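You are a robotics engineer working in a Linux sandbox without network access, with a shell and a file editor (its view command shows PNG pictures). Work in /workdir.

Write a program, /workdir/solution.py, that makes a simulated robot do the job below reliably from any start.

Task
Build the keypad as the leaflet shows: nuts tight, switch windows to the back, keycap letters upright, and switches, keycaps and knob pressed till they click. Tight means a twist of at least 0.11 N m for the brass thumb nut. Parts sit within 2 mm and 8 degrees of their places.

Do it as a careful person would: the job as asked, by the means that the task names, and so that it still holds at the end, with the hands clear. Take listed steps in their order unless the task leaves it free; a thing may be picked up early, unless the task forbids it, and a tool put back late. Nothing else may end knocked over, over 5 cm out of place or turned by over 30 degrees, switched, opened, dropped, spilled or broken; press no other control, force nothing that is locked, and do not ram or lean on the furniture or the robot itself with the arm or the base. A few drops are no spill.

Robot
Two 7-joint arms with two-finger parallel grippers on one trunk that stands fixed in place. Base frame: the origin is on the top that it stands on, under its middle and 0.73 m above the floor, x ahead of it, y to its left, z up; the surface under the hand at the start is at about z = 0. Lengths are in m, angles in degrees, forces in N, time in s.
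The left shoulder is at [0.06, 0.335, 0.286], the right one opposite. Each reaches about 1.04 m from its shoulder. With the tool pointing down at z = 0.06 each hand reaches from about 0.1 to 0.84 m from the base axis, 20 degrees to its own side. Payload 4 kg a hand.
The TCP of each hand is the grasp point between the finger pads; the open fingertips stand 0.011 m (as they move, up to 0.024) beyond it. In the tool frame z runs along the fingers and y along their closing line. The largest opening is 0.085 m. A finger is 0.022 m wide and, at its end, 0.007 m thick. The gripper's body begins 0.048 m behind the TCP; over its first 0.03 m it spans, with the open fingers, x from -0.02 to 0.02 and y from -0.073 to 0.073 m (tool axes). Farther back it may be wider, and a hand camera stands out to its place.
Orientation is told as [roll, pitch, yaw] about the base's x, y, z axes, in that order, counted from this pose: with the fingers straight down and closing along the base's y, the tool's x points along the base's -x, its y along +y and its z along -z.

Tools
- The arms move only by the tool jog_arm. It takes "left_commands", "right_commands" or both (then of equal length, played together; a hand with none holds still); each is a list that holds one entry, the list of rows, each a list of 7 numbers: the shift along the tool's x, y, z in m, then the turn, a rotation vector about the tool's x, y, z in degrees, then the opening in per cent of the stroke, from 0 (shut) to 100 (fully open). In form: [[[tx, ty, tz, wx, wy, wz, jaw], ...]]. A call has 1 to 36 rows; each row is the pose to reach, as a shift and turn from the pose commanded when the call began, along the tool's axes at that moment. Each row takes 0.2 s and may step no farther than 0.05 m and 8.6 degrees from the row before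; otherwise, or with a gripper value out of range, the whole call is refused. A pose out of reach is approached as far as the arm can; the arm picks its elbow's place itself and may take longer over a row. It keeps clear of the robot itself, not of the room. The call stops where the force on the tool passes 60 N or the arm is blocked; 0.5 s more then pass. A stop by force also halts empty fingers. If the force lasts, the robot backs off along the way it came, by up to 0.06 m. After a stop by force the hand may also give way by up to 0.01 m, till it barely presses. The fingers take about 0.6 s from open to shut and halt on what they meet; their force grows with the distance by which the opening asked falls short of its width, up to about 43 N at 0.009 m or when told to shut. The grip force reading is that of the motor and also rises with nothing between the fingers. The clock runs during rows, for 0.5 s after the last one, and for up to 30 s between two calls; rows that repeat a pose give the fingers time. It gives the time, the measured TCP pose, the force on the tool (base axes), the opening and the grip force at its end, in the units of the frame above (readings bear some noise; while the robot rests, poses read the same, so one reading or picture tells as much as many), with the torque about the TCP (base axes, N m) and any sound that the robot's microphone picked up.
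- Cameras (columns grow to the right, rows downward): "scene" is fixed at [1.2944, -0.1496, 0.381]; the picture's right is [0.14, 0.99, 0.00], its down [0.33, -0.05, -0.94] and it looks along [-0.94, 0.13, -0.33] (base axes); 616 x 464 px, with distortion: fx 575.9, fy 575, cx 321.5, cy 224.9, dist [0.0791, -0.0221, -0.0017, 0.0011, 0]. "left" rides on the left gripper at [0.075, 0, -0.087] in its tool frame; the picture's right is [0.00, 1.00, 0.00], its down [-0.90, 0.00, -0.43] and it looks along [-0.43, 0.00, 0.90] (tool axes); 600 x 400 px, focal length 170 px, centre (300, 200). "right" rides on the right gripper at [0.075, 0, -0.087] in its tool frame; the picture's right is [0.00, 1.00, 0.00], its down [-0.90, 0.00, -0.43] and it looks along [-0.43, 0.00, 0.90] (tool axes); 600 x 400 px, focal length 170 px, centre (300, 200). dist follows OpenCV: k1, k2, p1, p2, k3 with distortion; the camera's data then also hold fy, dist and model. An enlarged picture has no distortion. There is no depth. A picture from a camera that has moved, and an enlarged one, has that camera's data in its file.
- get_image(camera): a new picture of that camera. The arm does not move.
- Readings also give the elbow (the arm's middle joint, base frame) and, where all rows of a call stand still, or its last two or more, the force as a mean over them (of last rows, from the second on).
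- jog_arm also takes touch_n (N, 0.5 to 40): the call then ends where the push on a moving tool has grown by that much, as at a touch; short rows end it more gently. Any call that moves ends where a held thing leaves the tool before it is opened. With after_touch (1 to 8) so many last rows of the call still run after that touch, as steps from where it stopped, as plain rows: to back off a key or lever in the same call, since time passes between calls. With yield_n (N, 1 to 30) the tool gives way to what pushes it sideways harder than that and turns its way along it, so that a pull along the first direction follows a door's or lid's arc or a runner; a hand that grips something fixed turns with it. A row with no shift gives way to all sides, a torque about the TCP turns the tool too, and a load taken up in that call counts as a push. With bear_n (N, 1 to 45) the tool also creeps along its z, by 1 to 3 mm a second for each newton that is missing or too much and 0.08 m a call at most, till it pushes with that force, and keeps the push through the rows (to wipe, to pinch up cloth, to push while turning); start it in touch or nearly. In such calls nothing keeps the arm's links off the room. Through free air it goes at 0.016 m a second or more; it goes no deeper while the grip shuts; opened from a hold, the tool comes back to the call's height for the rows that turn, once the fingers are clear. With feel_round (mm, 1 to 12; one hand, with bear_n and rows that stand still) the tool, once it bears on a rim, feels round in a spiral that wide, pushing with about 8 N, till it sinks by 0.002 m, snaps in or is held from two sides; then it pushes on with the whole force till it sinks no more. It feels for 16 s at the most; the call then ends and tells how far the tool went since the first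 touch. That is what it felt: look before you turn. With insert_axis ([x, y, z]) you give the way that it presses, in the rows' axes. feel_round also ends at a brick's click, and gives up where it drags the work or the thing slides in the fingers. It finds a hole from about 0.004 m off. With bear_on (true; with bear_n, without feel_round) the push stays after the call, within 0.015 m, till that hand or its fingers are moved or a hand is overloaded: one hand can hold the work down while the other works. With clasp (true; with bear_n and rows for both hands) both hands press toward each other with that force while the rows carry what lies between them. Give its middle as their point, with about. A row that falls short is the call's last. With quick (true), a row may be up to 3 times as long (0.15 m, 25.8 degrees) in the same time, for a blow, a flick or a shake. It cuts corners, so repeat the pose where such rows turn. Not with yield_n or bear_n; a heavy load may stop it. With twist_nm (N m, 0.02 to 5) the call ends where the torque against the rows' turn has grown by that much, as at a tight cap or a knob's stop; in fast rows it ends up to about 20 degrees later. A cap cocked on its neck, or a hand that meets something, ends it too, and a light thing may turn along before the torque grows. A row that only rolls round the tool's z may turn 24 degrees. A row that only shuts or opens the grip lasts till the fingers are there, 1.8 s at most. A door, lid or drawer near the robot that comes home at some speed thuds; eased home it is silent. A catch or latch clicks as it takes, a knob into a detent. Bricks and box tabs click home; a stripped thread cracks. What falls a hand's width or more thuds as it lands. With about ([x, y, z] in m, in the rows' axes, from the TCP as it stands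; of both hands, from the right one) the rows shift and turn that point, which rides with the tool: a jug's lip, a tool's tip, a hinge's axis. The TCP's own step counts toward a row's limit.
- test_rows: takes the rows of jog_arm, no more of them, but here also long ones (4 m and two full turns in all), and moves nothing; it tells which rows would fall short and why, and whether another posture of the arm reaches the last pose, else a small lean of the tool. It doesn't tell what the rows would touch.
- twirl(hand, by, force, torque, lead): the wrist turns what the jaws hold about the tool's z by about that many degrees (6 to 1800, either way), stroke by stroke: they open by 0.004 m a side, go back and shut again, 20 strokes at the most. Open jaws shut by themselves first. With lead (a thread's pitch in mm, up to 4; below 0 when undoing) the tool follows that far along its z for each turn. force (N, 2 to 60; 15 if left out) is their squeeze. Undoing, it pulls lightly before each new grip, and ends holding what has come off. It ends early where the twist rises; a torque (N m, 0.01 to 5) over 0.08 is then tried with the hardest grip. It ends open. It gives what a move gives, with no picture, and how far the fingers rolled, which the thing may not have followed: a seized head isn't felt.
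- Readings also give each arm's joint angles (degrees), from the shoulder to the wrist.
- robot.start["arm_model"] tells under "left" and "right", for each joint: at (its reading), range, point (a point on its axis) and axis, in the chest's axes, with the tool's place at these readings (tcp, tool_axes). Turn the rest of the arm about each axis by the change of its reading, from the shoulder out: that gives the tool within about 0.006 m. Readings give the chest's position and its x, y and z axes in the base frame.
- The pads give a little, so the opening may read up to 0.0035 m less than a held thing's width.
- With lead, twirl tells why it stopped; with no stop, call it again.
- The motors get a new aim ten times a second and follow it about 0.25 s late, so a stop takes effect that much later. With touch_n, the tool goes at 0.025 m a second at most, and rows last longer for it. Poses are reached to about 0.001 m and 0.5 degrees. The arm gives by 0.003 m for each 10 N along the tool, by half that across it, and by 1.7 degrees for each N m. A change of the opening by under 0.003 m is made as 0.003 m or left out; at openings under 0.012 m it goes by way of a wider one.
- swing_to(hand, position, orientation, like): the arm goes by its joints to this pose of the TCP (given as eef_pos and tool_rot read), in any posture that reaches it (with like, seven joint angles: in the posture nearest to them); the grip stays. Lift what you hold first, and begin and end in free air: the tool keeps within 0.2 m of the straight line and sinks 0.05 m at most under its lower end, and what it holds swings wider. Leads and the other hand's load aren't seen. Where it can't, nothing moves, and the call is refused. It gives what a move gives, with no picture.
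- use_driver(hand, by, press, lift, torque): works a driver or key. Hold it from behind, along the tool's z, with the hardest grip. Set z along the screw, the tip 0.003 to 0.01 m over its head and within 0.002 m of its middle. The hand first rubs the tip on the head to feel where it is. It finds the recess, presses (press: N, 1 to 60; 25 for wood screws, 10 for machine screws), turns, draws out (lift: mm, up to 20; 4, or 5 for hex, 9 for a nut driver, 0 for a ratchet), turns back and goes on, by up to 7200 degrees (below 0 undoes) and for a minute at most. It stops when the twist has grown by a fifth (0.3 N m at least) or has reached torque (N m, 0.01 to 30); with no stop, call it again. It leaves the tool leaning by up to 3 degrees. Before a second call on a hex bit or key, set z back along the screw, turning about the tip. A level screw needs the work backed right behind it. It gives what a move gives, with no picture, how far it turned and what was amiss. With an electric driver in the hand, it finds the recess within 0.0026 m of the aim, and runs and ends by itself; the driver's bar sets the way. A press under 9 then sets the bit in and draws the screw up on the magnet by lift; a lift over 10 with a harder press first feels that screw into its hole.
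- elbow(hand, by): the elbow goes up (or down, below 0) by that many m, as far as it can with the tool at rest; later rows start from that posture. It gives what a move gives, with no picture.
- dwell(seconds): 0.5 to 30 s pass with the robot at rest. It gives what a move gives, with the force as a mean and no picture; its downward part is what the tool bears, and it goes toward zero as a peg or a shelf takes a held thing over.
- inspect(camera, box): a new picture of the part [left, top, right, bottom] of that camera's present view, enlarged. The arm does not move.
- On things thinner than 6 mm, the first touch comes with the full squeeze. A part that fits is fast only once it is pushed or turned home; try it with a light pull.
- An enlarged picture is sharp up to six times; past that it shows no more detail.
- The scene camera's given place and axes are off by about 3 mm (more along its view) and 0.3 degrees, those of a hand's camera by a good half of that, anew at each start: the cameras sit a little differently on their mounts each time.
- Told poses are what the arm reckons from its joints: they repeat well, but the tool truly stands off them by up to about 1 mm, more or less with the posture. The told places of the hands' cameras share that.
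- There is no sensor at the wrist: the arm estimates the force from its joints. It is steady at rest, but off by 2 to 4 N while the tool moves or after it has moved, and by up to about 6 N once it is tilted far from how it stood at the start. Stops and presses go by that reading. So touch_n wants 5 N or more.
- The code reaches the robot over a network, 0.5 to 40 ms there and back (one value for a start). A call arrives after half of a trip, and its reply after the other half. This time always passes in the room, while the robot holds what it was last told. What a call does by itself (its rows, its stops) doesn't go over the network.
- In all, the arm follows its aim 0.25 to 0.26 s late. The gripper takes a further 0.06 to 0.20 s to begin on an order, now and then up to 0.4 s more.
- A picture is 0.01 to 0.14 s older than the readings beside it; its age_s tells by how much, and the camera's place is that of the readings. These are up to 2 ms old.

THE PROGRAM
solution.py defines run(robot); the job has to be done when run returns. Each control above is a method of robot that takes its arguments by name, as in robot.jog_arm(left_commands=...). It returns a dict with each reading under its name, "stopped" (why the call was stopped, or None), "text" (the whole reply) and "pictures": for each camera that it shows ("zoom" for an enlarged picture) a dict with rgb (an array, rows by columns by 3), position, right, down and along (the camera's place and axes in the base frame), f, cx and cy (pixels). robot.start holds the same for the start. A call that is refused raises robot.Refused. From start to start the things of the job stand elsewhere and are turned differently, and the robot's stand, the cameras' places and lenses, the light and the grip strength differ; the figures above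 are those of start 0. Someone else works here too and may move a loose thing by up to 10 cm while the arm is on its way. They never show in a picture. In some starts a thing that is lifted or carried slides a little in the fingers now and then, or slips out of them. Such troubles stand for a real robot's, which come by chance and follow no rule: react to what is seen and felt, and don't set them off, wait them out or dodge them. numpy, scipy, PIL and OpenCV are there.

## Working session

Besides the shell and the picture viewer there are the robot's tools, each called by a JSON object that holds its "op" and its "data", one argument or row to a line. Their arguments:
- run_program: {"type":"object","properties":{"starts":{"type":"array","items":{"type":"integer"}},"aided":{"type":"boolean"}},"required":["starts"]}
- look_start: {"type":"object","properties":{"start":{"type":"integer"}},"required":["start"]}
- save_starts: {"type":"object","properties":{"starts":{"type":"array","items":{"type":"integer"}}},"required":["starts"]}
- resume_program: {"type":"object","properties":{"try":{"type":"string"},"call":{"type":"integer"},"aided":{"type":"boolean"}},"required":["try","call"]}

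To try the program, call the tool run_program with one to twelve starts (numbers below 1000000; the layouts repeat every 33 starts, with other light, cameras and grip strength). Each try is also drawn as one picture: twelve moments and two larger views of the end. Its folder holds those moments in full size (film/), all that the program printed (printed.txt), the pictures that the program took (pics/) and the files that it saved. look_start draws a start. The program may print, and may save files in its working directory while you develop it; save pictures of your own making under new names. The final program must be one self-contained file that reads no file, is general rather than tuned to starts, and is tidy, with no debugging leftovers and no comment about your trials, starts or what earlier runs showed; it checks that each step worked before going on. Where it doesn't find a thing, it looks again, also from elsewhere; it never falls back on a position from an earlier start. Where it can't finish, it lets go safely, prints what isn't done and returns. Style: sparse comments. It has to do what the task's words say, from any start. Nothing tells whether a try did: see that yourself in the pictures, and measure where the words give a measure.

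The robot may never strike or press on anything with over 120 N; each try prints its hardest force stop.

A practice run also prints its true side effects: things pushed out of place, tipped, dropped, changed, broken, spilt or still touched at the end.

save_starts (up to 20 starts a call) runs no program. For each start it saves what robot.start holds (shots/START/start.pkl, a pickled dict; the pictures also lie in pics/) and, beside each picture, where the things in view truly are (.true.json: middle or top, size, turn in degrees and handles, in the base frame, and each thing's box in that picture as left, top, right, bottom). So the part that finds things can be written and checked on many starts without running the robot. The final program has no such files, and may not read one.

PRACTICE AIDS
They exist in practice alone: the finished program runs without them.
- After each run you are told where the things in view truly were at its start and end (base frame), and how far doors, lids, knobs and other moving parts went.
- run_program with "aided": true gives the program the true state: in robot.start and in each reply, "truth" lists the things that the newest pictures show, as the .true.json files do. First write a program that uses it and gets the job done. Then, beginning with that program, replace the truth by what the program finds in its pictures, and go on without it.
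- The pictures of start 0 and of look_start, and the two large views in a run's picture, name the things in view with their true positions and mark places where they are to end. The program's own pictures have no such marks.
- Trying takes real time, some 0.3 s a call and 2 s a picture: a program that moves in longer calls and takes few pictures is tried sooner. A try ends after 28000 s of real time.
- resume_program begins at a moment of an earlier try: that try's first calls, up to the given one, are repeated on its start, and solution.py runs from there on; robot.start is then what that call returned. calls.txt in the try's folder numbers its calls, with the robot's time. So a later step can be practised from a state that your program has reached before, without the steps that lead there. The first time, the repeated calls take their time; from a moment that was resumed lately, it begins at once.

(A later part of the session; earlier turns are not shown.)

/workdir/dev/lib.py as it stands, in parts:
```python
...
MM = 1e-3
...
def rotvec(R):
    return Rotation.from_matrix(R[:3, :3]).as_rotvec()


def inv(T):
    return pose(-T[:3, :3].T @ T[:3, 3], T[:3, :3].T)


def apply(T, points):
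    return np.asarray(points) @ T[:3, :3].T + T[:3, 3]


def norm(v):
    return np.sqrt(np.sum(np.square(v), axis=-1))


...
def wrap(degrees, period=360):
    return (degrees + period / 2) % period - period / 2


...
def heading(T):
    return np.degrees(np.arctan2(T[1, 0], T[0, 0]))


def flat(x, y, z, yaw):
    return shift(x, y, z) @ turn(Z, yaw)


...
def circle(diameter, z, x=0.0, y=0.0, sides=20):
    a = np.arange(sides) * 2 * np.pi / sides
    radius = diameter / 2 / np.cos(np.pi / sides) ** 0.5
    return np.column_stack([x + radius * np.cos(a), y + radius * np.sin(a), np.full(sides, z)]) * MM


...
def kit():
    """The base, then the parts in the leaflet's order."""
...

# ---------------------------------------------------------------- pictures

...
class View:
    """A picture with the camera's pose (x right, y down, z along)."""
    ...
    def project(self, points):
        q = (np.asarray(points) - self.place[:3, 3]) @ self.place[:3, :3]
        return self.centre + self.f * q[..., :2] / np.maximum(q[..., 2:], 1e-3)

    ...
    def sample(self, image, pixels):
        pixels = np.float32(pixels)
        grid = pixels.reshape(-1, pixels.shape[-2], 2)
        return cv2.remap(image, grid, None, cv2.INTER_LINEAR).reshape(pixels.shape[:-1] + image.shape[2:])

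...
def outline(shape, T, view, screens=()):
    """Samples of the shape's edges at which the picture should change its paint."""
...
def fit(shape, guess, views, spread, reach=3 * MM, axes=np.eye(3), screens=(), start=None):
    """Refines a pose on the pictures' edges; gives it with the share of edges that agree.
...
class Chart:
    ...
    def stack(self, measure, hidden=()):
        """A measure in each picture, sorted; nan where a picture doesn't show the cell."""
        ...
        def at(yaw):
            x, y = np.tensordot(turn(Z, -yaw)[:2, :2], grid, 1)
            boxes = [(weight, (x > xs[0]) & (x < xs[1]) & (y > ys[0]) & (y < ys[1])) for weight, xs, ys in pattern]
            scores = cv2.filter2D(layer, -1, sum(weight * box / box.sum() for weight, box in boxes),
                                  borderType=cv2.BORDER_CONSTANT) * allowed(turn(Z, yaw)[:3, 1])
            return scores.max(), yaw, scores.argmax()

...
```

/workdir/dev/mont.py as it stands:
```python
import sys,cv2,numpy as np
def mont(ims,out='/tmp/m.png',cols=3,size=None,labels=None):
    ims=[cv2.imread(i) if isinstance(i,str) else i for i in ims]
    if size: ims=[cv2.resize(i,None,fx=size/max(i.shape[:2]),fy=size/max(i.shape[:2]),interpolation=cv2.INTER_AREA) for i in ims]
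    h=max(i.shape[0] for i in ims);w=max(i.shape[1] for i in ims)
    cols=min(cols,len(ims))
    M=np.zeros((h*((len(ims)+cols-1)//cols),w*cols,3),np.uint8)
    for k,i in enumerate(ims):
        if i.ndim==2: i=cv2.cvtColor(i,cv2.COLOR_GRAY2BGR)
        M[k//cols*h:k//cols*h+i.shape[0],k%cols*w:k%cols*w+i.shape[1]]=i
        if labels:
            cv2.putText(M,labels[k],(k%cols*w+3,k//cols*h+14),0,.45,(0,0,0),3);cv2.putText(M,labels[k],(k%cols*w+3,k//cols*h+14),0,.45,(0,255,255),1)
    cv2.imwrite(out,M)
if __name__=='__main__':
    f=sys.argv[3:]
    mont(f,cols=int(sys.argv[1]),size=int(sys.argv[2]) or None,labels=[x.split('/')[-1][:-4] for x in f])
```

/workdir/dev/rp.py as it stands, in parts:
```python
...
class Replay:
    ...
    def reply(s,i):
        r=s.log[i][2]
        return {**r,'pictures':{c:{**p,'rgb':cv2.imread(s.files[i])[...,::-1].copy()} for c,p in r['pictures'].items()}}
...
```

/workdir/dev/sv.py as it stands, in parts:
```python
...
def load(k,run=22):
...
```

{"op": "run_program", "data": {
  "starts": [1,5,12,13,16,20,25,26,28,29],
  "aided": true
}}

```text
start 1: the program ran to its end; ended at 79 s after 88 calls; force stops 0; side effects: none; picture: runs/023_start1/film.png
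truly, at the start (base frame, m): keypad base middle [0.563, 0.108, 0.016], turned -167.0 degrees; keypad circuit board middle [0.697, 0.148, 0.01], turned 91.0 degrees; switch plate middle [0.785, -0.068, 0.019], turned 177.0 degrees; brass thumb nut middle [0.467, -0.006, 0.006], turned 124.0 degrees; brass thumb nut middle [0.523, 0.011, 0.006], turned -163.0 degrees; yellow key switch middle [0.428, -0.13, 0.009], turned -167.0 degrees; red key switch middle [0.441, 0.14, 0.009], turned 131.0 degrees; green key switch middle [0.543, -0.035, 0.009], turned 38.0 degrees; blue key switch middle [0.211, 0.082, 0.009], turned 108.0 degrees; purple key switch middle [0.613, 0.03, 0.009], turned -116.0 degrees; yellow keycap middle [0.497, -0.09, 0.005], turned -25.0 degrees; red keycap middle [0.285, -0.243, 0.005], turned -61.0 degrees; green keycap middle [0.556, -0.073, 0.005], turned 115.0 degrees; blue keycap middle [0.445, -0.027, 0.005], turned 114.0 degrees; purple keycap middle [0.389, 0.155, 0.005], turned -94.0 degrees; volume knob middle [0.589, -0.013, 0.008], turned 20.0 degrees
truly, at the end (base frame, m): keypad base middle [0.563, 0.108, 0.016], turned -167.0 degrees; keypad circuit board middle [0.697, 0.148, 0.01], turned 91.0 degrees; switch plate middle [0.785, -0.068, 0.019], turned 177.0 degrees; brass thumb nut middle [0.467, -0.006, 0.006], turned 124.0 degrees; brass thumb nut middle [0.523, 0.011, 0.006], turned -163.0 degrees; yellow key switch middle [0.428, -0.13, 0.009], turned -167.0 degrees; red key switch middle [0.441, 0.14, 0.009], turned 131.0 degrees; green key switch middle [0.543, -0.035, 0.009], turned 38.0 degrees; blue key switch middle [0.211, 0.082, 0.009], turned 108.0 degrees; purple key switch middle [0.613, 0.03, 0.009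], turned -116.0 degrees; yellow keycap middle [0.497, -0.09, 0.005], turned -25.0 degrees; red keycap middle [0.285, -0.243, 0.005], turned -61.0 degrees; green keycap middle [0.556, -0.073, 0.005], turned 115.0 degrees; blue keycap middle [0.445, -0.027, 0.005], turned 114.0 degrees; purple keycap middle [0.389, 0.155, 0.005], turned -94.0 degrees; volume knob middle [0.589, -0.013, 0.008], turned 20.0 degrees
13 [True, True, True]
yellow [ 0.5  -0.09  0.01] the right arm can't make way

start 5: the program ran to its end; ended at 102 s after 86 calls; force stops 0; side effects: none; picture: runs/023_start5/film.png
truly, at the start (base frame, m): keypad base middle [0.207, -0.155, 0.016], turned 16.0 degrees; switch plate middle [0.418, 0.152, 0.019], turned -85.0 degrees; brass thumb nut middle [0.071, 0.162, 0.006], turned -151.0 degrees; yellow key switch middle [0.425, -0.297, 0.009], turned 129.0 degrees; red key switch middle [0.433, -0.372, 0.009], turned -88.0 degrees; green key switch middle [0.256, -0.525, 0.009], turned -46.0 degrees; blue key switch middle [0.435, -0.261, 0.009], turned -166.0 degrees; purple key switch middle [0.409, -0.458, 0.009], turned -121.0 degrees; yellow keycap middle [0.148, -0.376, 0.005], turned 121.0 degrees; red keycap middle [0.312, -0.212, 0.005], turned 57.0 degrees; green keycap middle [0.374, -0.123, 0.005], turned -40.0 degrees; blue keycap middle [0.299, -0.56, 0.005], turned 134.0 degrees; purple keycap middle [0.369, -0.363, 0.005], turned -121.0 degrees; volume knob middle [0.316, -0.029, 0.008], turned 168.0 degrees; keypad leaflet middle [0.572, -0.07, 0.133], turned -89.0 degrees; board rest middle [0.375, 0.161, 0.008], turned -85.0 degrees
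truly, at the end (base frame, m): keypad base middle [0.207, -0.155, 0.016], turned 16.0 degrees; keypad circuit board middle [0.202, 0.175, 0.01], turned 101.0 degrees; switch plate middle [0.418, 0.152, 0.019], turned -85.0 degrees; brass thumb nut middle [0.071, 0.162, 0.006], turned -151.0 degrees; brass thumb nut middle [0.258, 0.039, 0.006], turned 93.0 degrees; yellow key switch middle [0.425, -0.297, 0.009], turned 129.0 degrees; red key switch middle [0.433, -0.372, 0.009], turned -88.0 degrees; green key switch middle [0.256, -0.525, 0.009], turned -46.0 degrees; blue key switch middle [0.435, -0.261, 0.009], turned -166.0 degrees; purple key switch middle [0.409, -0.458, 0.009], turned -121.0 degrees; yellow keycap middle [0.148, -0.376, 0.005], turned 121.0 degrees; red keycap middle [0.312, -0.212, 0.005], turned 57.0 degrees; green keycap middle [0.374, -0.123, 0.005], turned -40.0 degrees; blue keycap middle [0.299, -0.56, 0.005], turned 134.0 degrees; purple keycap middle [0.369, -0.363, 0.005], turned -121.0 degrees; volume knob middle [0.316, -0.029, 0.008], turned 168.0 degrees
14 [True, True, True]

start 12: the program ran to its end; ended at 109 s after 91 calls; force stops 0; side effects: none; picture: runs/023_start12/film.png
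truly, at the start (base frame, m): keypad base middle [0.343, 0.079, 0.016], turned 9.0 degrees; keypad circuit board middle [0.244, 0.35, 0.019], turned 59.0 degrees; switch plate middle [0.379, 0.296, 0.019], turned -113.0 degrees; brass thumb nut middle [0.204, 0.22, 0.006], turned -114.0 degrees; brass thumb nut middle [0.241, 0.173, 0.006], turned -18.0 degrees; yellow key switch middle [0.455, -0.026, 0.009], turned 85.0 degrees; red key switch middle [0.37, -0.052, 0.009], turned -145.0 degrees; green key switch middle [0.174, -0.224, 0.009], turned 159.0 degrees; blue key switch middle [0.428, -0.255, 0.009], turned -59.0 degrees; purple key switch middle [0.363, 0.163, 0.009], turned 103.0 degrees; yellow keycap middle [0.322, -0.271, 0.019], turned -110.0 degrees; red keycap middle [0.425, -0.207, 0.005], turned -24.0 degrees; green keycap middle [0.128, 0.193, 0.005], turned 165.0 degrees; blue keycap middle [0.221, -0.069, 0.005], turned -111.0 degrees; purple keycap middle [0.404, -0.099, 0.005], turned -117.0 degrees; volume knob middle [0.142, -0.029, 0.008], turned 7.0 degrees
truly, at the end (base frame, m): keypad base middle [0.343, 0.079, 0.016], turned 9.0 degrees; keypad circuit board middle [0.244, 0.35, 0.019], turned 59.0 degrees; switch plate middle [0.379, 0.296, 0.019], turned -113.0 degrees; brass thumb nut middle [0.204, 0.22, 0.006], turned -114.0 degrees; brass thumb nut middle [0.241, 0.173, 0.006], turned -18.0 degrees; yellow key switch middle [0.455, -0.026, 0.009], turned 85.0 degrees; red key switch middle [0.37, -0.052, 0.009], turned -145.0 degrees; green key switch middle [0.174, -0.224, 0.009], turned 159.0 degrees; blue key switch middle [0.428, -0.255, 0.009], turned -59.0 degrees; purple key switch middle [0.363, 0.163, 0.009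], turned 103.0 degrees; yellow keycap middle [0.322, -0.271, 0.019], turned -110.0 degrees; red keycap middle [0.425, -0.207, 0.005], turned -24.0 degrees; green keycap middle [0.134, 0.278, 0.005], turned 169.0 degrees; blue keycap middle [0.221, -0.069, 0.005], turned -111.0 degrees; purple keycap middle [0.404, -0.099, 0.005], turned -117.0 degrees; volume knob middle [0.142, -0.029, 0.008], turned 7.0 degrees
15 [True, True, True]

start 13: the program ran to its end; ended at 105 s after 95 calls; force stops 0; side effects: none; picture: runs/023_start13/film.png
truly, at the start (base frame, m): keypad base middle [0.26, 0.079, 0.016], turned -125.0 degrees; keypad circuit board middle [0.192, 0.462, 0.01], turned -134.0 degrees; switch plate middle [0.433, 0.297, 0.019], turned -81.0 degrees; brass thumb nut middle [0.37, 0.414, 0.006], turned 93.0 degrees; brass thumb nut middle [0.406, 0.024, 0.006], turned -168.0 degrees; yellow key switch middle [0.227, -0.142, 0.009], turned 18.0 degrees; red key switch middle [0.148, -0.117, 0.009], turned 175.0 degrees; green key switch middle [0.444, -0.229, 0.009], turned 111.0 degrees; blue key switch middle [0.219, -0.071, 0.008], turned 16.0 degrees; purple key switch middle [0.459, 0.157, 0.009], turned 22.0 degrees; yellow keycap middle [0.401, -0.228, 0.005], turned -101.0 degrees; red keycap middle [0.319, -0.259, 0.019], turned 120.0 degrees; green keycap middle [0.157, 0.181, 0.005], turned 25.0 degrees; purple keycap middle [0.174, -0.212, 0.005], turned -114.0 degrees; volume knob middle [0.318, 0.198, 0.008], turned -98.0 degrees; keypad leaflet middle [0.595, 0.083, 0.133], turned -88.0 degrees
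truly, at the end (base frame, m): keypad base middle [0.26, 0.079, 0.016], turned -125.0 degrees; keypad circuit board middle [0.192, 0.462, 0.01], turned -134.0 degrees; switch plate middle [0.433, 0.297, 0.019], turned -81.0 degrees; brass thumb nut middle [0.37, 0.414, 0.006], turned 93.0 degrees; brass thumb nut middle [0.406, 0.024, 0.006], turned -168.0 degrees; yellow key switch middle [0.227, -0.142, 0.009], turned 18.0 degrees; red key switch middle [0.148, -0.117, 0.009], turned 175.0 degrees; green key switch middle [0.444, -0.229, 0.009], turned 111.0 degrees; blue key switch middle [0.219, -0.071, 0.008], turned 16.0 degrees; purple key switch middle [0.459, 0.157, 0.009], turned 22.0 degrees; yellow keycap middle [0.401, -0.228, 0.005], turned -101.0 degrees; red keycap middle [0.319, -0.259, 0.019], turned 120.0 degrees; green keycap middle [0.157, 0.181, 0.005], turned 25.0 degrees; purple keycap middle [0.174, -0.212, 0.005], turned -114.0 degrees; volume knob middle [0.318, 0.198, 0.008], turned -98.0 degrees; board rest middle [0.389, 0.303, 0.008], turned -81.0 degrees
18 [True, True, True]

start 16: the program ran to its end; ended at 85 s after 89 calls; force stops 0; side effects: none; picture: runs/023_start16/film.png
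truly, at the start (base frame, m): keypad base middle [0.602, -0.02, 0.016], turned -120.0 degrees; keypad circuit board middle [0.923, 0.074, 0.018], turned 11.0 degrees; switch plate middle [0.853, -0.054, 0.019], turned 170.0 degrees; brass thumb nut middle [0.879, 0.148, 0.006], turned 106.0 degrees; brass thumb nut middle [0.618, 0.181, 0.006], turned 137.0 degrees; yellow key switch middle [0.177, 0.07, 0.009], turned 171.0 degrees; red key switch middle [0.209, -0.004, 0.009], turned 166.0 degrees; green key switch middle [0.373, -0.09, 0.009], turned -103.0 degrees; blue key switch middle [0.711, 0.149, 0.009], turned -5.0 degrees; purple key switch middle [0.611, 0.144, 0.009], turned 23.0 degrees; yellow keycap middle [0.499, -0.036, 0.005], turned 48.0 degrees; red keycap middle [0.453, 0.153, 0.005], turned -102.0 degrees; green keycap middle [0.727, 0.08, 0.005], turned 105.0 degrees; blue keycap middle [0.233, -0.063, 0.005], turned -100.0 degrees; purple keycap middle [0.548, -0.147, 0.005], turned -109.0 degrees; volume knob middle [0.627, -0.147, 0.008], turned -88.0 degrees
truly, at the end (base frame, m): keypad base middle [0.602, -0.02, 0.016], turned -120.0 degrees; keypad circuit board middle [0.923, 0.074, 0.018], turned 11.0 degrees; switch plate middle [0.853, -0.054, 0.019], turned 170.0 degrees; brass thumb nut middle [0.879, 0.148, 0.006], turned 106.0 degrees; brass thumb nut middle [0.618, 0.181, 0.006], turned 137.0 degrees; yellow key switch middle [0.177, 0.07, 0.009], turned 171.0 degrees; red key switch middle [0.209, -0.004, 0.009], turned 166.0 degrees; green key switch middle [0.373, -0.09, 0.009], turned -103.0 degrees; blue key switch middle [0.711, 0.149, 0.009], turned -5.0 degrees; purple key switch middle [0.611, 0.144, 0.009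], turned 23.0 degrees; yellow keycap middle [0.499, -0.036, 0.005], turned 48.0 degrees; red keycap middle [0.453, 0.153, 0.005], turned -102.0 degrees; green keycap middle [0.727, 0.08, 0.005], turned 105.0 degrees; blue keycap middle [0.233, -0.063, 0.005], turned -100.0 degrees; purple keycap middle [0.548, -0.147, 0.005], turned -109.0 degrees; volume knob middle [0.627, -0.147, 0.008], turned -88.0 degrees
16 [True, True, True]

start 20: the program ran to its end; ended at 92 s after 88 calls; force stops 0; side effects: none; picture: runs/023_start20/film.png
truly, at the start (base frame, m): keypad base middle [0.305, 0.243, 0.016], turned -44.0 degrees; keypad circuit board middle [0.663, 0.097, 0.01], turned -9.0 degrees; switch plate middle [0.746, -0.059, 0.019], turned 179.0 degrees; brass thumb nut middle [0.878, 0.084, 0.006], turned 138.0 degrees; brass thumb nut middle [0.58, 0.027, 0.006], turned 14.0 degrees; yellow key switch middle [0.526, -0.12, 0.009], turned 99.0 degrees; red key switch middle [0.228, -0.116, 0.009], turned -145.0 degrees; green key switch middle [0.431, 0.152, 0.009], turned 173.0 degrees; blue key switch middle [0.544, 0.151, 0.009], turned 62.0 degrees; purple key switch middle [0.417, -0.079, 0.008], turned -50.0 degrees; yellow keycap middle [0.595, -0.077, 0.005], turned 0.0 degrees; red keycap middle [0.439, 0.091, 0.005], turned -135.0 degrees; green keycap middle [0.503, 0.007, 0.005], turned 19.0 degrees; blue keycap middle [0.078, -0.077, 0.005], turned 89.0 degrees; purple keycap middle [0.446, -0.007, 0.005], turned 80.0 degrees; volume knob middle [0.783, -0.246, 0.008], turned 92.0 degrees
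truly, at the end (base frame, m): keypad base middle [0.305, 0.243, 0.016], turned -44.0 degrees; keypad circuit board middle [0.663, 0.097, 0.01], turned -9.0 degrees; switch plate middle [0.746, -0.059, 0.019], turned 179.0 degrees; brass thumb nut middle [0.878, 0.084, 0.006], turned 138.0 degrees; brass thumb nut middle [0.58, 0.027, 0.006], turned 14.0 degrees; yellow key switch middle [0.526, -0.12, 0.009], turned 99.0 degrees; red key switch middle [0.228, -0.116, 0.009], turned -145.0 degrees; green key switch middle [0.431, 0.152, 0.009], turned 173.0 degrees; blue key switch middle [0.544, 0.151, 0.009], turned 62.0 degrees; purple key switch middle [0.417, -0.079, 0.008], turned -50.0 degrees; yellow keycap middle [0.595, -0.077, 0.005], turned 0.0 degrees; red keycap middle [0.439, 0.091, 0.005], turned -135.0 degrees; green keycap middle [0.503, 0.007, 0.005], turned 19.0 degrees; blue keycap middle [0.078, -0.077, 0.005], turned 89.0 degrees; purple keycap middle [0.446, -0.007, 0.005], turned 80.0 degrees; volume knob middle [0.783, -0.246, 0.008], turned 92.0 degrees
13 [True, True, True]

start 25: the program ran to its end; ended at 83 s after 86 calls; force stops 0; side effects: none; picture: runs/023_start25/film.png
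truly, at the start (base frame, m): keypad base middle [0.23, 0.271, 0.016], turned -151.0 degrees; keypad circuit board middle [0.113, 0.591, 0.01], turned 91.0 degrees; switch plate middle [0.286, 0.488, 0.019], turned -78.0 degrees; brass thumb nut middle [0.406, 0.481, 0.006], turned -86.0 degrees; brass thumb nut middle [0.433, 0.325, 0.006], turned 134.0 degrees; yellow key switch middle [0.2, 0.092, 0.009], turned -176.0 degrees; red key switch middle [0.387, 0.018, 0.009], turned 129.0 degrees; green key switch middle [0.358, 0.13, 0.009], turned -103.0 degrees; blue key switch middle [0.374, -0.047, 0.009], turned 60.0 degrees; purple key switch middle [0.184, 0.027, 0.009], turned -25.0 degrees; yellow keycap middle [0.457, 0.225, 0.005], turned -37.0 degrees; red keycap middle [0.431, 0.164, 0.005], turned -107.0 degrees; green keycap middle [0.115, 0.066, 0.005], turned 42.0 degrees; blue keycap middle [0.296, 0.131, 0.019], turned -60.0 degrees; purple keycap middle [0.451, 0.052, 0.005], turned 165.0 degrees; volume knob middle [0.049, 0.626, 0.008], turned -25.0 degrees
truly, at the end (base frame, m): keypad base middle [0.23, 0.271, 0.016], turned -151.0 degrees; keypad circuit board middle [0.113, 0.591, 0.01], turned 91.0 degrees; switch plate middle [0.286, 0.488, 0.019], turned -78.0 degrees; brass thumb nut middle [0.406, 0.481, 0.006], turned -86.0 degrees; brass thumb nut middle [0.433, 0.325, 0.006], turned 134.0 degrees; yellow key switch middle [0.2, 0.092, 0.009], turned -176.0 degrees; red key switch middle [0.387, 0.018, 0.009], turned 129.0 degrees; green key switch middle [0.358, 0.13, 0.009], turned -103.0 degrees; purple key switch middle [0.184, 0.027, 0.009], turned -25.0 degrees; yellow keycap middle [0.457, 0.225, 0.005], turned -37.0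 degrees; red keycap middle [0.431, 0.164, 0.005], turned -107.0 degrees; green keycap middle [0.115, 0.066, 0.005], turned 42.0 degrees; blue keycap middle [0.296, 0.131, 0.019], turned -60.0 degrees; purple keycap middle [0.451, 0.052, 0.005], turned 165.0 degrees; volume knob middle [0.049, 0.626, 0.008], turned -25.0 degrees; black parts block middle [0.299, 0.068, 0.007], turned -91.0 degrees
15 [True, True, True]

start 26: the program ran to its end; ended at 94 s after 86 calls; force stops 0; side effects: none; picture: runs/023_start26/film.png
truly, at the start (base frame, m): keypad base middle [0.231, -0.013, 0.016], turned -34.0 degrees; keypad circuit board middle [0.142, 0.175, 0.01], turned 25.0 degrees; switch plate middle [0.351, 0.192, 0.019], turned -102.0 degrees; brass thumb nut middle [0.219, 0.356, 0.006], turned -1.0 degrees; brass thumb nut middle [0.458, 0.221, 0.006], turned -180.0 degrees; yellow key switch middle [0.369, 0.073, 0.009], turned 96.0 degrees; red key switch middle [0.42, -0.319, 0.009], turned 77.0 degrees; green key switch middle [0.4, -0.007, 0.009], turned -19.0 degrees; blue key switch middle [0.268, -0.115, 0.008], turned -174.0 degrees; purple key switch middle [0.267, -0.442, 0.009], turned 103.0 degrees; yellow keycap middle [0.124, -0.155, 0.005], turned -102.0 degrees; red keycap middle [0.428, -0.24, 0.005], turned 111.0 degrees; green keycap middle [0.361, -0.404, 0.005], turned -98.0 degrees; blue keycap middle [0.207, -0.192, 0.005], turned 10.0 degrees; purple keycap middle [0.283, -0.217, 0.019], turned 129.0 degrees; volume knob middle [0.188, 0.312, 0.008], turned 169.0 degrees
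truly, at the end (base frame, m): keypad base middle [0.231, -0.013, 0.016], turned -34.0 degrees; keypad circuit board middle [0.142, 0.175, 0.01], turned 25.0 degrees; switch plate middle [0.351, 0.192, 0.019], turned -102.0 degrees; brass thumb nut middle [0.219, 0.356, 0.006], turned -1.0 degrees; brass thumb nut middle [0.458, 0.221, 0.006], turned -180.0 degrees; yellow key switch middle [0.369, 0.073, 0.009], turned 96.0 degrees; red key switch middle [0.42, -0.319, 0.009], turned 77.0 degrees; green key switch middle [0.4, -0.007, 0.009], turned -19.0 degrees; blue key switch middle [0.268, -0.115, 0.008], turned -174.0 degrees; purple key switch middle [0.267, -0.442, 0.009], turned 103.0 degrees; yellow keycap middle [0.124, -0.155, 0.005], turned -102.0 degrees; red keycap middle [0.428, -0.24, 0.005], turned 111.0 degrees; green keycap middle [0.361, -0.404, 0.005], turned -98.0 degrees; blue keycap middle [0.207, -0.192, 0.005], turned 10.0 degrees; purple keycap middle [0.283, -0.217, 0.019], turned 129.0 degrees; volume knob middle [0.188, 0.312, 0.008], turned 169.0 degrees
13 [True, True, True]

start 28: the program ran to its end; ended at 111 s after 93 calls; force stops 0; side effects: none; picture: runs/023_start28/film.png
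truly, at the start (base frame, m): keypad base middle [0.375, 0.135, 0.016], turned -108.0 degrees; keypad circuit board middle [0.276, 0.345, 0.019], turned 10.0 degrees; switch plate middle [0.472, 0.338, 0.019], turned -63.0 degrees; brass thumb nut middle [0.243, 0.156, 0.006], turned -92.0 degrees; brass thumb nut middle [0.242, 0.026, 0.006], turned -149.0 degrees; yellow key switch middle [0.47, 0.016, 0.009], turned -178.0 degrees; red key switch middle [0.202, -0.05, 0.008], turned 2.0 degrees; green key switch middle [0.386, -0.199, 0.009], turned 130.0 degrees; blue key switch middle [0.384, -0.098, 0.009], turned 70.0 degrees; purple key switch middle [0.206, -0.126, 0.009], turned 171.0 degrees; yellow keycap middle [0.1, 0.075, 0.005], turned -120.0 degrees; red keycap middle [0.192, -0.015, 0.005], turned -136.0 degrees; green keycap middle [0.112, -0.048, 0.005], turned 40.0 degrees; blue keycap middle [0.295, -0.248, 0.019], turned -93.0 degrees; purple keycap middle [0.241, -0.187, 0.011], turned 143.0 degrees; volume knob middle [0.195, 0.111, 0.008], turned -74.0 degrees
truly, at the end (base frame, m): keypad base middle [0.375, 0.135, 0.016], turned -108.0 degrees; keypad circuit board middle [0.276, 0.345, 0.019], turned 10.0 degrees; switch plate middle [0.472, 0.338, 0.019], turned -63.0 degrees; brass thumb nut middle [0.243, 0.156, 0.006], turned -92.0 degrees; yellow key switch middle [0.47, 0.016, 0.009], turned -178.0 degrees; red key switch middle [0.202, -0.05, 0.008], turned 2.0 degrees; green key switch middle [0.386, -0.199, 0.009], turned 130.0 degrees; blue key switch middle [0.384, -0.098, 0.009], turned 70.0 degrees; purple key switch middle [0.206, -0.126, 0.009], turned 171.0 degrees; yellow keycap middle [0.1, 0.075, 0.005],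 turned -120.0 degrees; blue keycap middle [0.295, -0.248, 0.019], turned -93.0 degrees; purple keycap middle [0.241, -0.187, 0.011], turned 143.0 degrees; volume knob middle [0.195, 0.111, 0.008], turned -74.0 degrees; black parts block middle [0.305, -0.147, 0.007], turned -93.0 degrees
15 [True, True, True]

start 29: the program ran to its end; ended at 98 s after 97 calls; force stops 0; side effects: none; picture: runs/023_start29/film.png
truly, at the start (base frame, m): keypad base middle [0.596, 0.008, 0.016], turned -97.0 degrees; keypad circuit board middle [0.761, 0.248, 0.02], turned -89.0 degrees; switch plate middle [0.792, 0.031, 0.019], turned 167.0 degrees; brass thumb nut middle [0.792, -0.102, 0.006], turned 87.0 degrees; brass thumb nut middle [0.601, 0.169, 0.006], turned 33.0 degrees; yellow key switch middle [0.216, 0.062, 0.009], turned -164.0 degrees; red key switch middle [0.44, 0.122, 0.009], turned 150.0 degrees; green key switch middle [0.58, 0.181, 0.008], turned -175.0 degrees; blue key switch middle [0.501, 0.061, 0.008], turned 34.0 degrees; purple key switch middle [0.519, -0.059, 0.009], turned -96.0 degrees; yellow keycap middle [0.333, 0.24, 0.005], turned -164.0 degrees; red keycap middle [0.526, 0.064, 0.005], turned -48.0 degrees; green keycap middle [0.344, -0.115, 0.005], turned 142.0 degrees; blue keycap middle [0.239, -0.186, 0.005], turned -80.0 degrees; purple keycap middle [0.381, -0.03, 0.019], turned -41.0 degrees; keypad leaflet middle [0.495, -0.265, 0.133], turned 175.0 degrees
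truly, at the end (base frame, m): keypad base middle [0.596, 0.008, 0.016], turned -97.0 degrees; keypad circuit board middle [0.761, 0.248, 0.02], turned -89.0 degrees; switch plate middle [0.792, 0.031, 0.019], turned 167.0 degrees; brass thumb nut middle [0.792, -0.102, 0.006], turned 87.0 degrees; brass thumb nut middle [0.601, 0.169, 0.006], turned 33.0 degrees; yellow key switch middle [0.216, 0.062, 0.009], turned -164.0 degrees; red key switch middle [0.44, 0.122, 0.009], turned 150.0 degrees; green key switch middle [0.58, 0.181, 0.008], turned -175.0 degrees; blue key switch middle [0.501, 0.061, 0.008], turned 34.0 degrees; purple key switch middle [0.519, -0.059, 0.009], turned -96.0 degrees; yellow keycap middle [0.333, 0.24, 0.005], turned -164.0 degrees; red keycap middle [0.526, 0.064, 0.005], turned -48.0 degrees; green keycap middle [0.344, -0.115, 0.005], turned 142.0 degrees; blue keycap middle [0.239, -0.186, 0.005], turned -80.0 degrees; purple keycap middle [0.381, -0.03, 0.019], turned -41.0 degrees; board rest middle [0.814, 0.069, 0.008], turned 167.0 degrees
18 [True, True, True]
```

```bash
cd /workdir/dev && cat > cu.py <<'E'
from rp import *
from lib import *
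from mont import mont
NAMES={'base':'keypad base','board':'keypad circuit board','plate':'switch plate','nut':'brass thumb nut','knob':'volume knob'}
def tname(p): return NAMES.get(p.kind) or p.name.replace('switch','key switch')
def closeups():
    if os.path.exists('/tmp/cu.pkl'): return pickle.load(open('/tmp/cu.pkl','rb'))
    D=[]
    for k in [1,5,12,13,16,20,25,26,28,29]:
        R=Replay(f'23_{k}');tags,fx,ats=pickle.load(open(R.d+'/tags.pkl','rb'))
        for i,name,pt,mount,white,tool,op in tags:
            r=R.reply(i);t=sorted(r['truth'],key=lambda t:norm(pt[:2]-t['centre'][:2]))
            t=t[0] if t and norm(pt[:2]-t[0]['centre'][:2])<.02 else None
            D.append(dict(k=k,name=name,pt=pt,args=(r['pictures']['zoom'],mount,white,tool,op),t=t,fx=fx,ats=ats))
    pickle.dump(D,open('/tmp/cu.pkl','wb'));return D
def crop(v,pt,size=120,mm=17,draw=()):
    c=v.project(pt);h=mm*MM*v.f/((pt-v.place[:3,3])@v.place[:3,2]);s=size/2/h
    M=np.array([[s,0,size/2-c[0]*s],[0,s,size/2-c[1]*s]])
    im=np.uint8(np.clip(cv2.warpAffine(v.rgb,M,(size,size))*1.4,0,255))[...,::-1].copy()
    for shape,T in draw:
        for p in (v.project(apply(T,shape.at[outline(shape,T,v)[0]]))-c)*s+size/2: cv2.circle(im,tuple(np.int32(p*16)),8,(255,255,0),-1,shift=4)
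    return im
E
rm -f /tmp/m.png; python3 - <<'E'
from cu import *
D=closeups()
print([(d['k'],d['name'],*np.round(d['pt'][:2],2).tolist()) for d in D if not d['t']])
sel=[d for d in D if d['t'] and d['name'] not in NAMES and (d['k'] in (1,28,29) or d['t']['tilt']>3 or 'knob' in d['t']['name'] or 'yellow keycap' in d['t']['name'])]
sel.sort(key=lambda d:d['t']['name'][::-1])
mont([crop(View(*d['args']),np.array(d['t']['centre']),130) for d in sel],cols=12,labels=['%d t%d'%(d['k'],d['t']['tilt']) for d in sel])
E
```

```text
[(12, 'green', 0.13, 0.19), (12, 'green', 0.31, 0.42), (12, 'yellow', 0.38, -0.66), (13, 'green', 0.21, 0.5), (13, 'green', 0.23, 0.53), (13, 'green', 0.13, 0.42), (13, 'metal', 0.31, -0.65), (13, 'metal', 0.46, -0.65), (16, 'yellow', 0.85, 0.04), (16, 'green', 1.0, 0.11), (16, 'green', 1.0, 0.07), (25, 'green', 0.1, 0.67), (25, 'green', 0.13, 0.67), (28, 'green', 0.35, 0.39), (28, 'yellow', 0.44, -0.61), (29, 'green', 0.74, 0.16), (29, 'green', 0.78, 0.2), (29, 'metal', 0.8, 0.29), (29, 'metal', 0.8, 0.32), (29, 'green', 0.76, 0.35), (29, 'green', 0.79, 0.35)]
```

View /tmp/m.png

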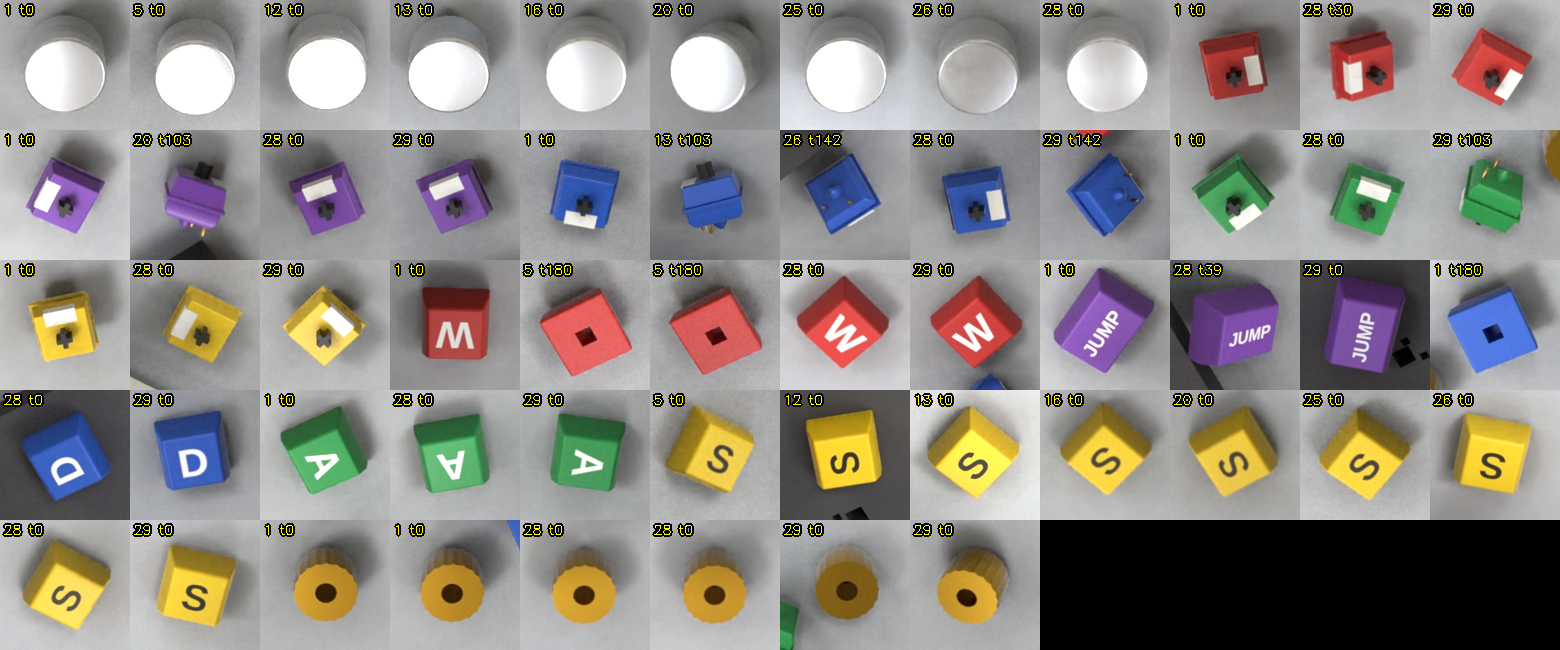

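```bash
cd /workdir/dev && rm -f /tmp/m.png; python3 - <<'E'
from cu import *
D=closeups();P={tname(p):p for p in kit()};L={};ov=[];st={}
for d in D:
    t=d['t']
    if not t or d['name'] in NAMES or t['tilt']>1 or t['name'] not in P: continue
    p=P[t['name']];v=View(*d['args']);T0=flat(*t['centre'][:2],t['foot_top_z'][0],t['yaw'])
    T,ag=fit(p.shape,T0,[v],(3,3,.05,.05,.05,5))
    T2,ag2=fit(p.shape,T,[v],(9,9,9,9,9,9),1*MM)
    st.setdefault(p.kind,[]).append([ag,ag2,*((T-T0)[:3,3]@v.tool[:3,:3]/MM)[:2],wrap(heading(T)-t['yaw']),(apply(T2,p.shape.middle)-apply(T,p.shape.middle))[2]/MM,*(np.degrees(rotvec(T2@inv(T)))@v.tool[:3,:3])[:2],*np.degrees(rotvec(inv(T)@T2))[:2]])
    if p.kind in('keycap','switch'):
        g=np.stack(np.meshgrid(np.linspace(-10,10,301),np.linspace(10,-10,301),[10.3 if p.kind=='keycap' else 14.2]),-1)[:,:,0]*MM
        L.setdefault(p.name if p.kind=='keycap' else 'switch',[]).append(v.sample(v.rgb,v.project(apply(T,g))))
    if d['k']==16 and p.paint in('red','purple','brass','metal'): ov.append(crop(v,apply(T,p.shape.middle),301,15,[(p.shape,T)]))
for k,s in st.items(): print(k,len(s),np.mean(s,0),np.std(s,0))
pickle.dump(L,open('/tmp/letters.pkl','wb'))
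ims=[np.uint8(np.clip(np.mean(l,0)[...,::-1]*1.3,0,255)).copy() for l in L.values()]
for im in ims: im[::15,::15]=0
mont(ims+ov[:6],cols=6)
E
```

```text
switch 44 [ 0.84  0.84 -0.17 -0.17 -0.03  0.05  0.1  -0.7   0.18  0.04] [0.05 0.06 0.49 0.54 0.32 0.69 0.46 0.7  0.51 0.95]
keycap 45 [ 0.96  0.97 -0.04 -0.16  0.09  0.01  0.07 -0.68 -0.31  0.22] [0.06 0.04 0.59 0.44 0.33 0.58 1.29 1.09 1.31 1.23]
knob 9 [ 0.86  0.87  0.31 -0.01  0.28  0.05 -0.18 -0.28 -0.79 -0.21] [0.04 0.06 0.47 0.66 0.35 1.65 0.99 2.01 1.7  1.19]
nut 20 [ 0.66  0.79  0.22 -0.41  0.02 -2.43  0.55 -0.96 -0.4   0.29] [0.09 0.09 0.54 0.48 0.31 0.73 0.9  0.36 0.83 1.12]
```

View /tmp/m.png

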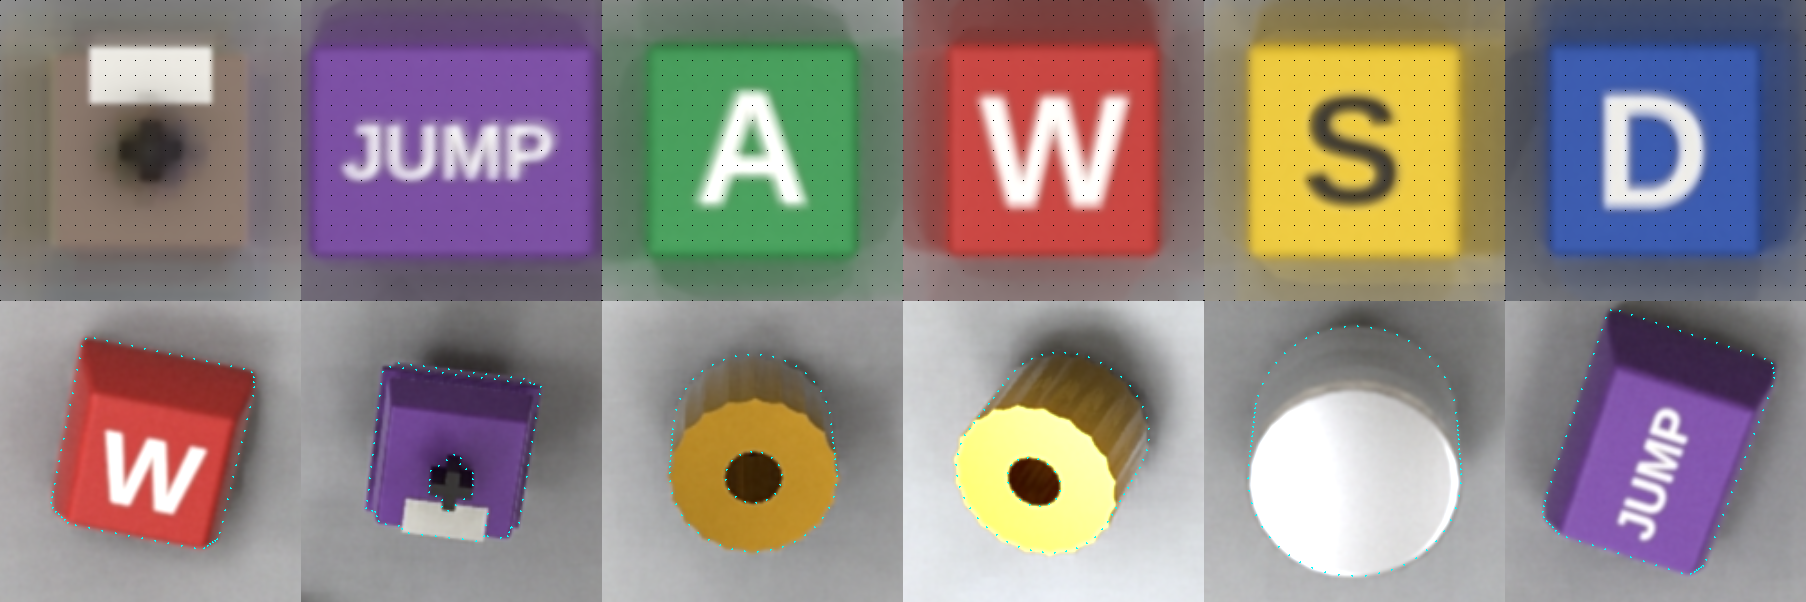

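```bash
cd /workdir/dev && rm -f /tmp/m.png; python3 - <<'E'
from cu import *
L=pickle.load(open('/tmp/letters.pkl','rb'))
init={'green':(1.4,[[(-2.8,-3),(-.3,3.2),(.3,3.2),(2.8,-3)],[(-2,-1.1),(2,-1.1)]]),
'red':(1.4,[[(-4,3),(-2.1,-3.2),(0,3),(2.2,-3.2),(4.1,3)]]),
'yellow':(1.3,[[(2,2.2),(1.2,2.9),(-1,3),(-2.2,2),(-1.7,.7),(1.6,-.5),(2.25,-1.9),(1,-3),(-1.2,-3),(-2.4,-2.1)]]),
'blue':(1.4,[[(-2.7,3),(-2.7,-3.2),(.8,-3.2),(2.5,-1.5),(2.5,1.4),(.8,3),(-2.7,3)]]),
'purple':(.8,[[(-5.9,1.4),(-5,1.4),(-5,-1.2),(-5.9,-1.8),(-6.8,-1.2)],[(-3.7,1.4),(-3.7,-1.1),(-2.6,-1.8),(-1.4,-1.1),(-1.4,1.4)],[(0,-1.7),(0,1.4),(1.4,-1.6),(2.8,1.4),(2.8,-1.7)],[(4.2,-1.7),(4.2,1.4),(6,1.4),(6.3,0),(4.2,-.4)]])}
def ren(w,S):
    im=np.zeros((301,301),np.uint8)
    cv2.polylines(im,[np.int32((np.array(s)*[15,-15]+150)*16) for s in S],False,255,int(round(w*15)),shift=4)
    return cv2.GaussianBlur(im/255.,(0,0),3)
ims=[]
for c,(w,S) in init.items():
    def ink(a):
        a=a[...,0] if c=='yellow' else a.min(2);bg=np.median(a[60:80,80:220]);a=(a-bg)*(-1 if c=='yellow' else 1);m=np.zeros_like(a);m[75:226,30 if c=='purple' else 60:271 if c=='purple' else 241]=1
        return a*m/np.percentile(a[m>0],98)
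    I=[ink(a) for a in L[c+' keycap']];A=np.mean(I,0);S=[np.array(s,float) for s in S]
    e=lambda:((ren(w,S)-A)**2).sum();best=e()
    for it in range(7):
        for dw in (.07,-.07):
            w+=dw
            if e()<best: best=e()
            else: w-=dw
        for s in S:
            for i in np.ndindex(s.shape):
                for d in (.1,-.1):
                    o=s[i];s[i]=round(o+d,1);n=e()
                    if n<best: best=n
                    else: s[i]=o
    print(f'"{c}": ({w:.2f},',[[tuple(int(round(x*10)) for x in p) for p in s] for s in S],')',round(best))
    M=ren(w,S)
    def ncc(a,m): return cv2.matchTemplate(np.float32(a),np.float32(m[8:-8,8:-8]),cv2.TM_CCOEFF_NORMED).max()
    print('   ',np.round([ncc(a,M) for a in I],3)*100,np.round([ncc(a,M)-ncc(a,M[::-1,::-1]) for a in I],3)*100)
    ims.append(np.uint8(np.clip(np.dstack([A,A,M]),0,1)*255))
mont(ims,cols=5,size=200)
E
```

```text
"green": (1.33, [[(-27, -31), (-5, 33), (4, 33), (26, -31)], [(-16, -10), (20, -11)]] ) 95
    [99.3 99.2 99.2 99.2 99.2 99.3 99.3 99.2 99.3] [49.5 52.2 52.7 49.2 50.  51.4 47.9 52.1 51.7]
"red": (1.40, [[(-41, 30), (-22, -34), (0, 31), (23, -34), (42, 31)]] ) 275
    [97.  97.  97.  97.8 97.8 97.6 97.5 97.7 97.3] [56.8 53.1 52.8 53.4 52.  53.9 54.4 52.2 54.2]
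"yellow": (1.23, [[(19, 23), (10, 30), (-12, 31), (-24, 20), (-19, 7), (17, -4), (22, -18), (12, -30), (-13, -30), (-25, -21)]] ) 113
    [98.7 98.4 98.2 98.5 98.5 98.6 97.  98.6 98.4] [2.6 3.  2.9 2.6 2.6 2.6 2.7 2.8 2.9]
"blue": (1.40, [[(-26, 31), (-26, -31), (7, -31), (23, -14), (24, 13), (6, 30), (-28, 30)]] ) 99
    [98.9 98.9 98.9 99.1 98.9 98.9 99.  98.9 99.1] [12.8 13.  12.7 11.8 12.7 13.3 12.6 13.2 12.3]
"purple": (0.80, [[(-59, 14), (-52, 14), (-51, -10), (-59, -17), (-69, -12)], [(-38, 14), (-38, -12), (-27, -17), (-15, -11), (-15, 14)], [(-2, -15), (1, 15), (13, -15), (27, 15), (28, -15)], [(41, -15), (41, 13), (60, 14), (64, 0), (44, -5)]] ) 154
    [97.4 97.8 97.6 97.4 98.9 98.8 98.6 98.2 97.8] [30.8 30.1 30.3 29.3 27.3 27.3 27.8 29.8 30.1]
```

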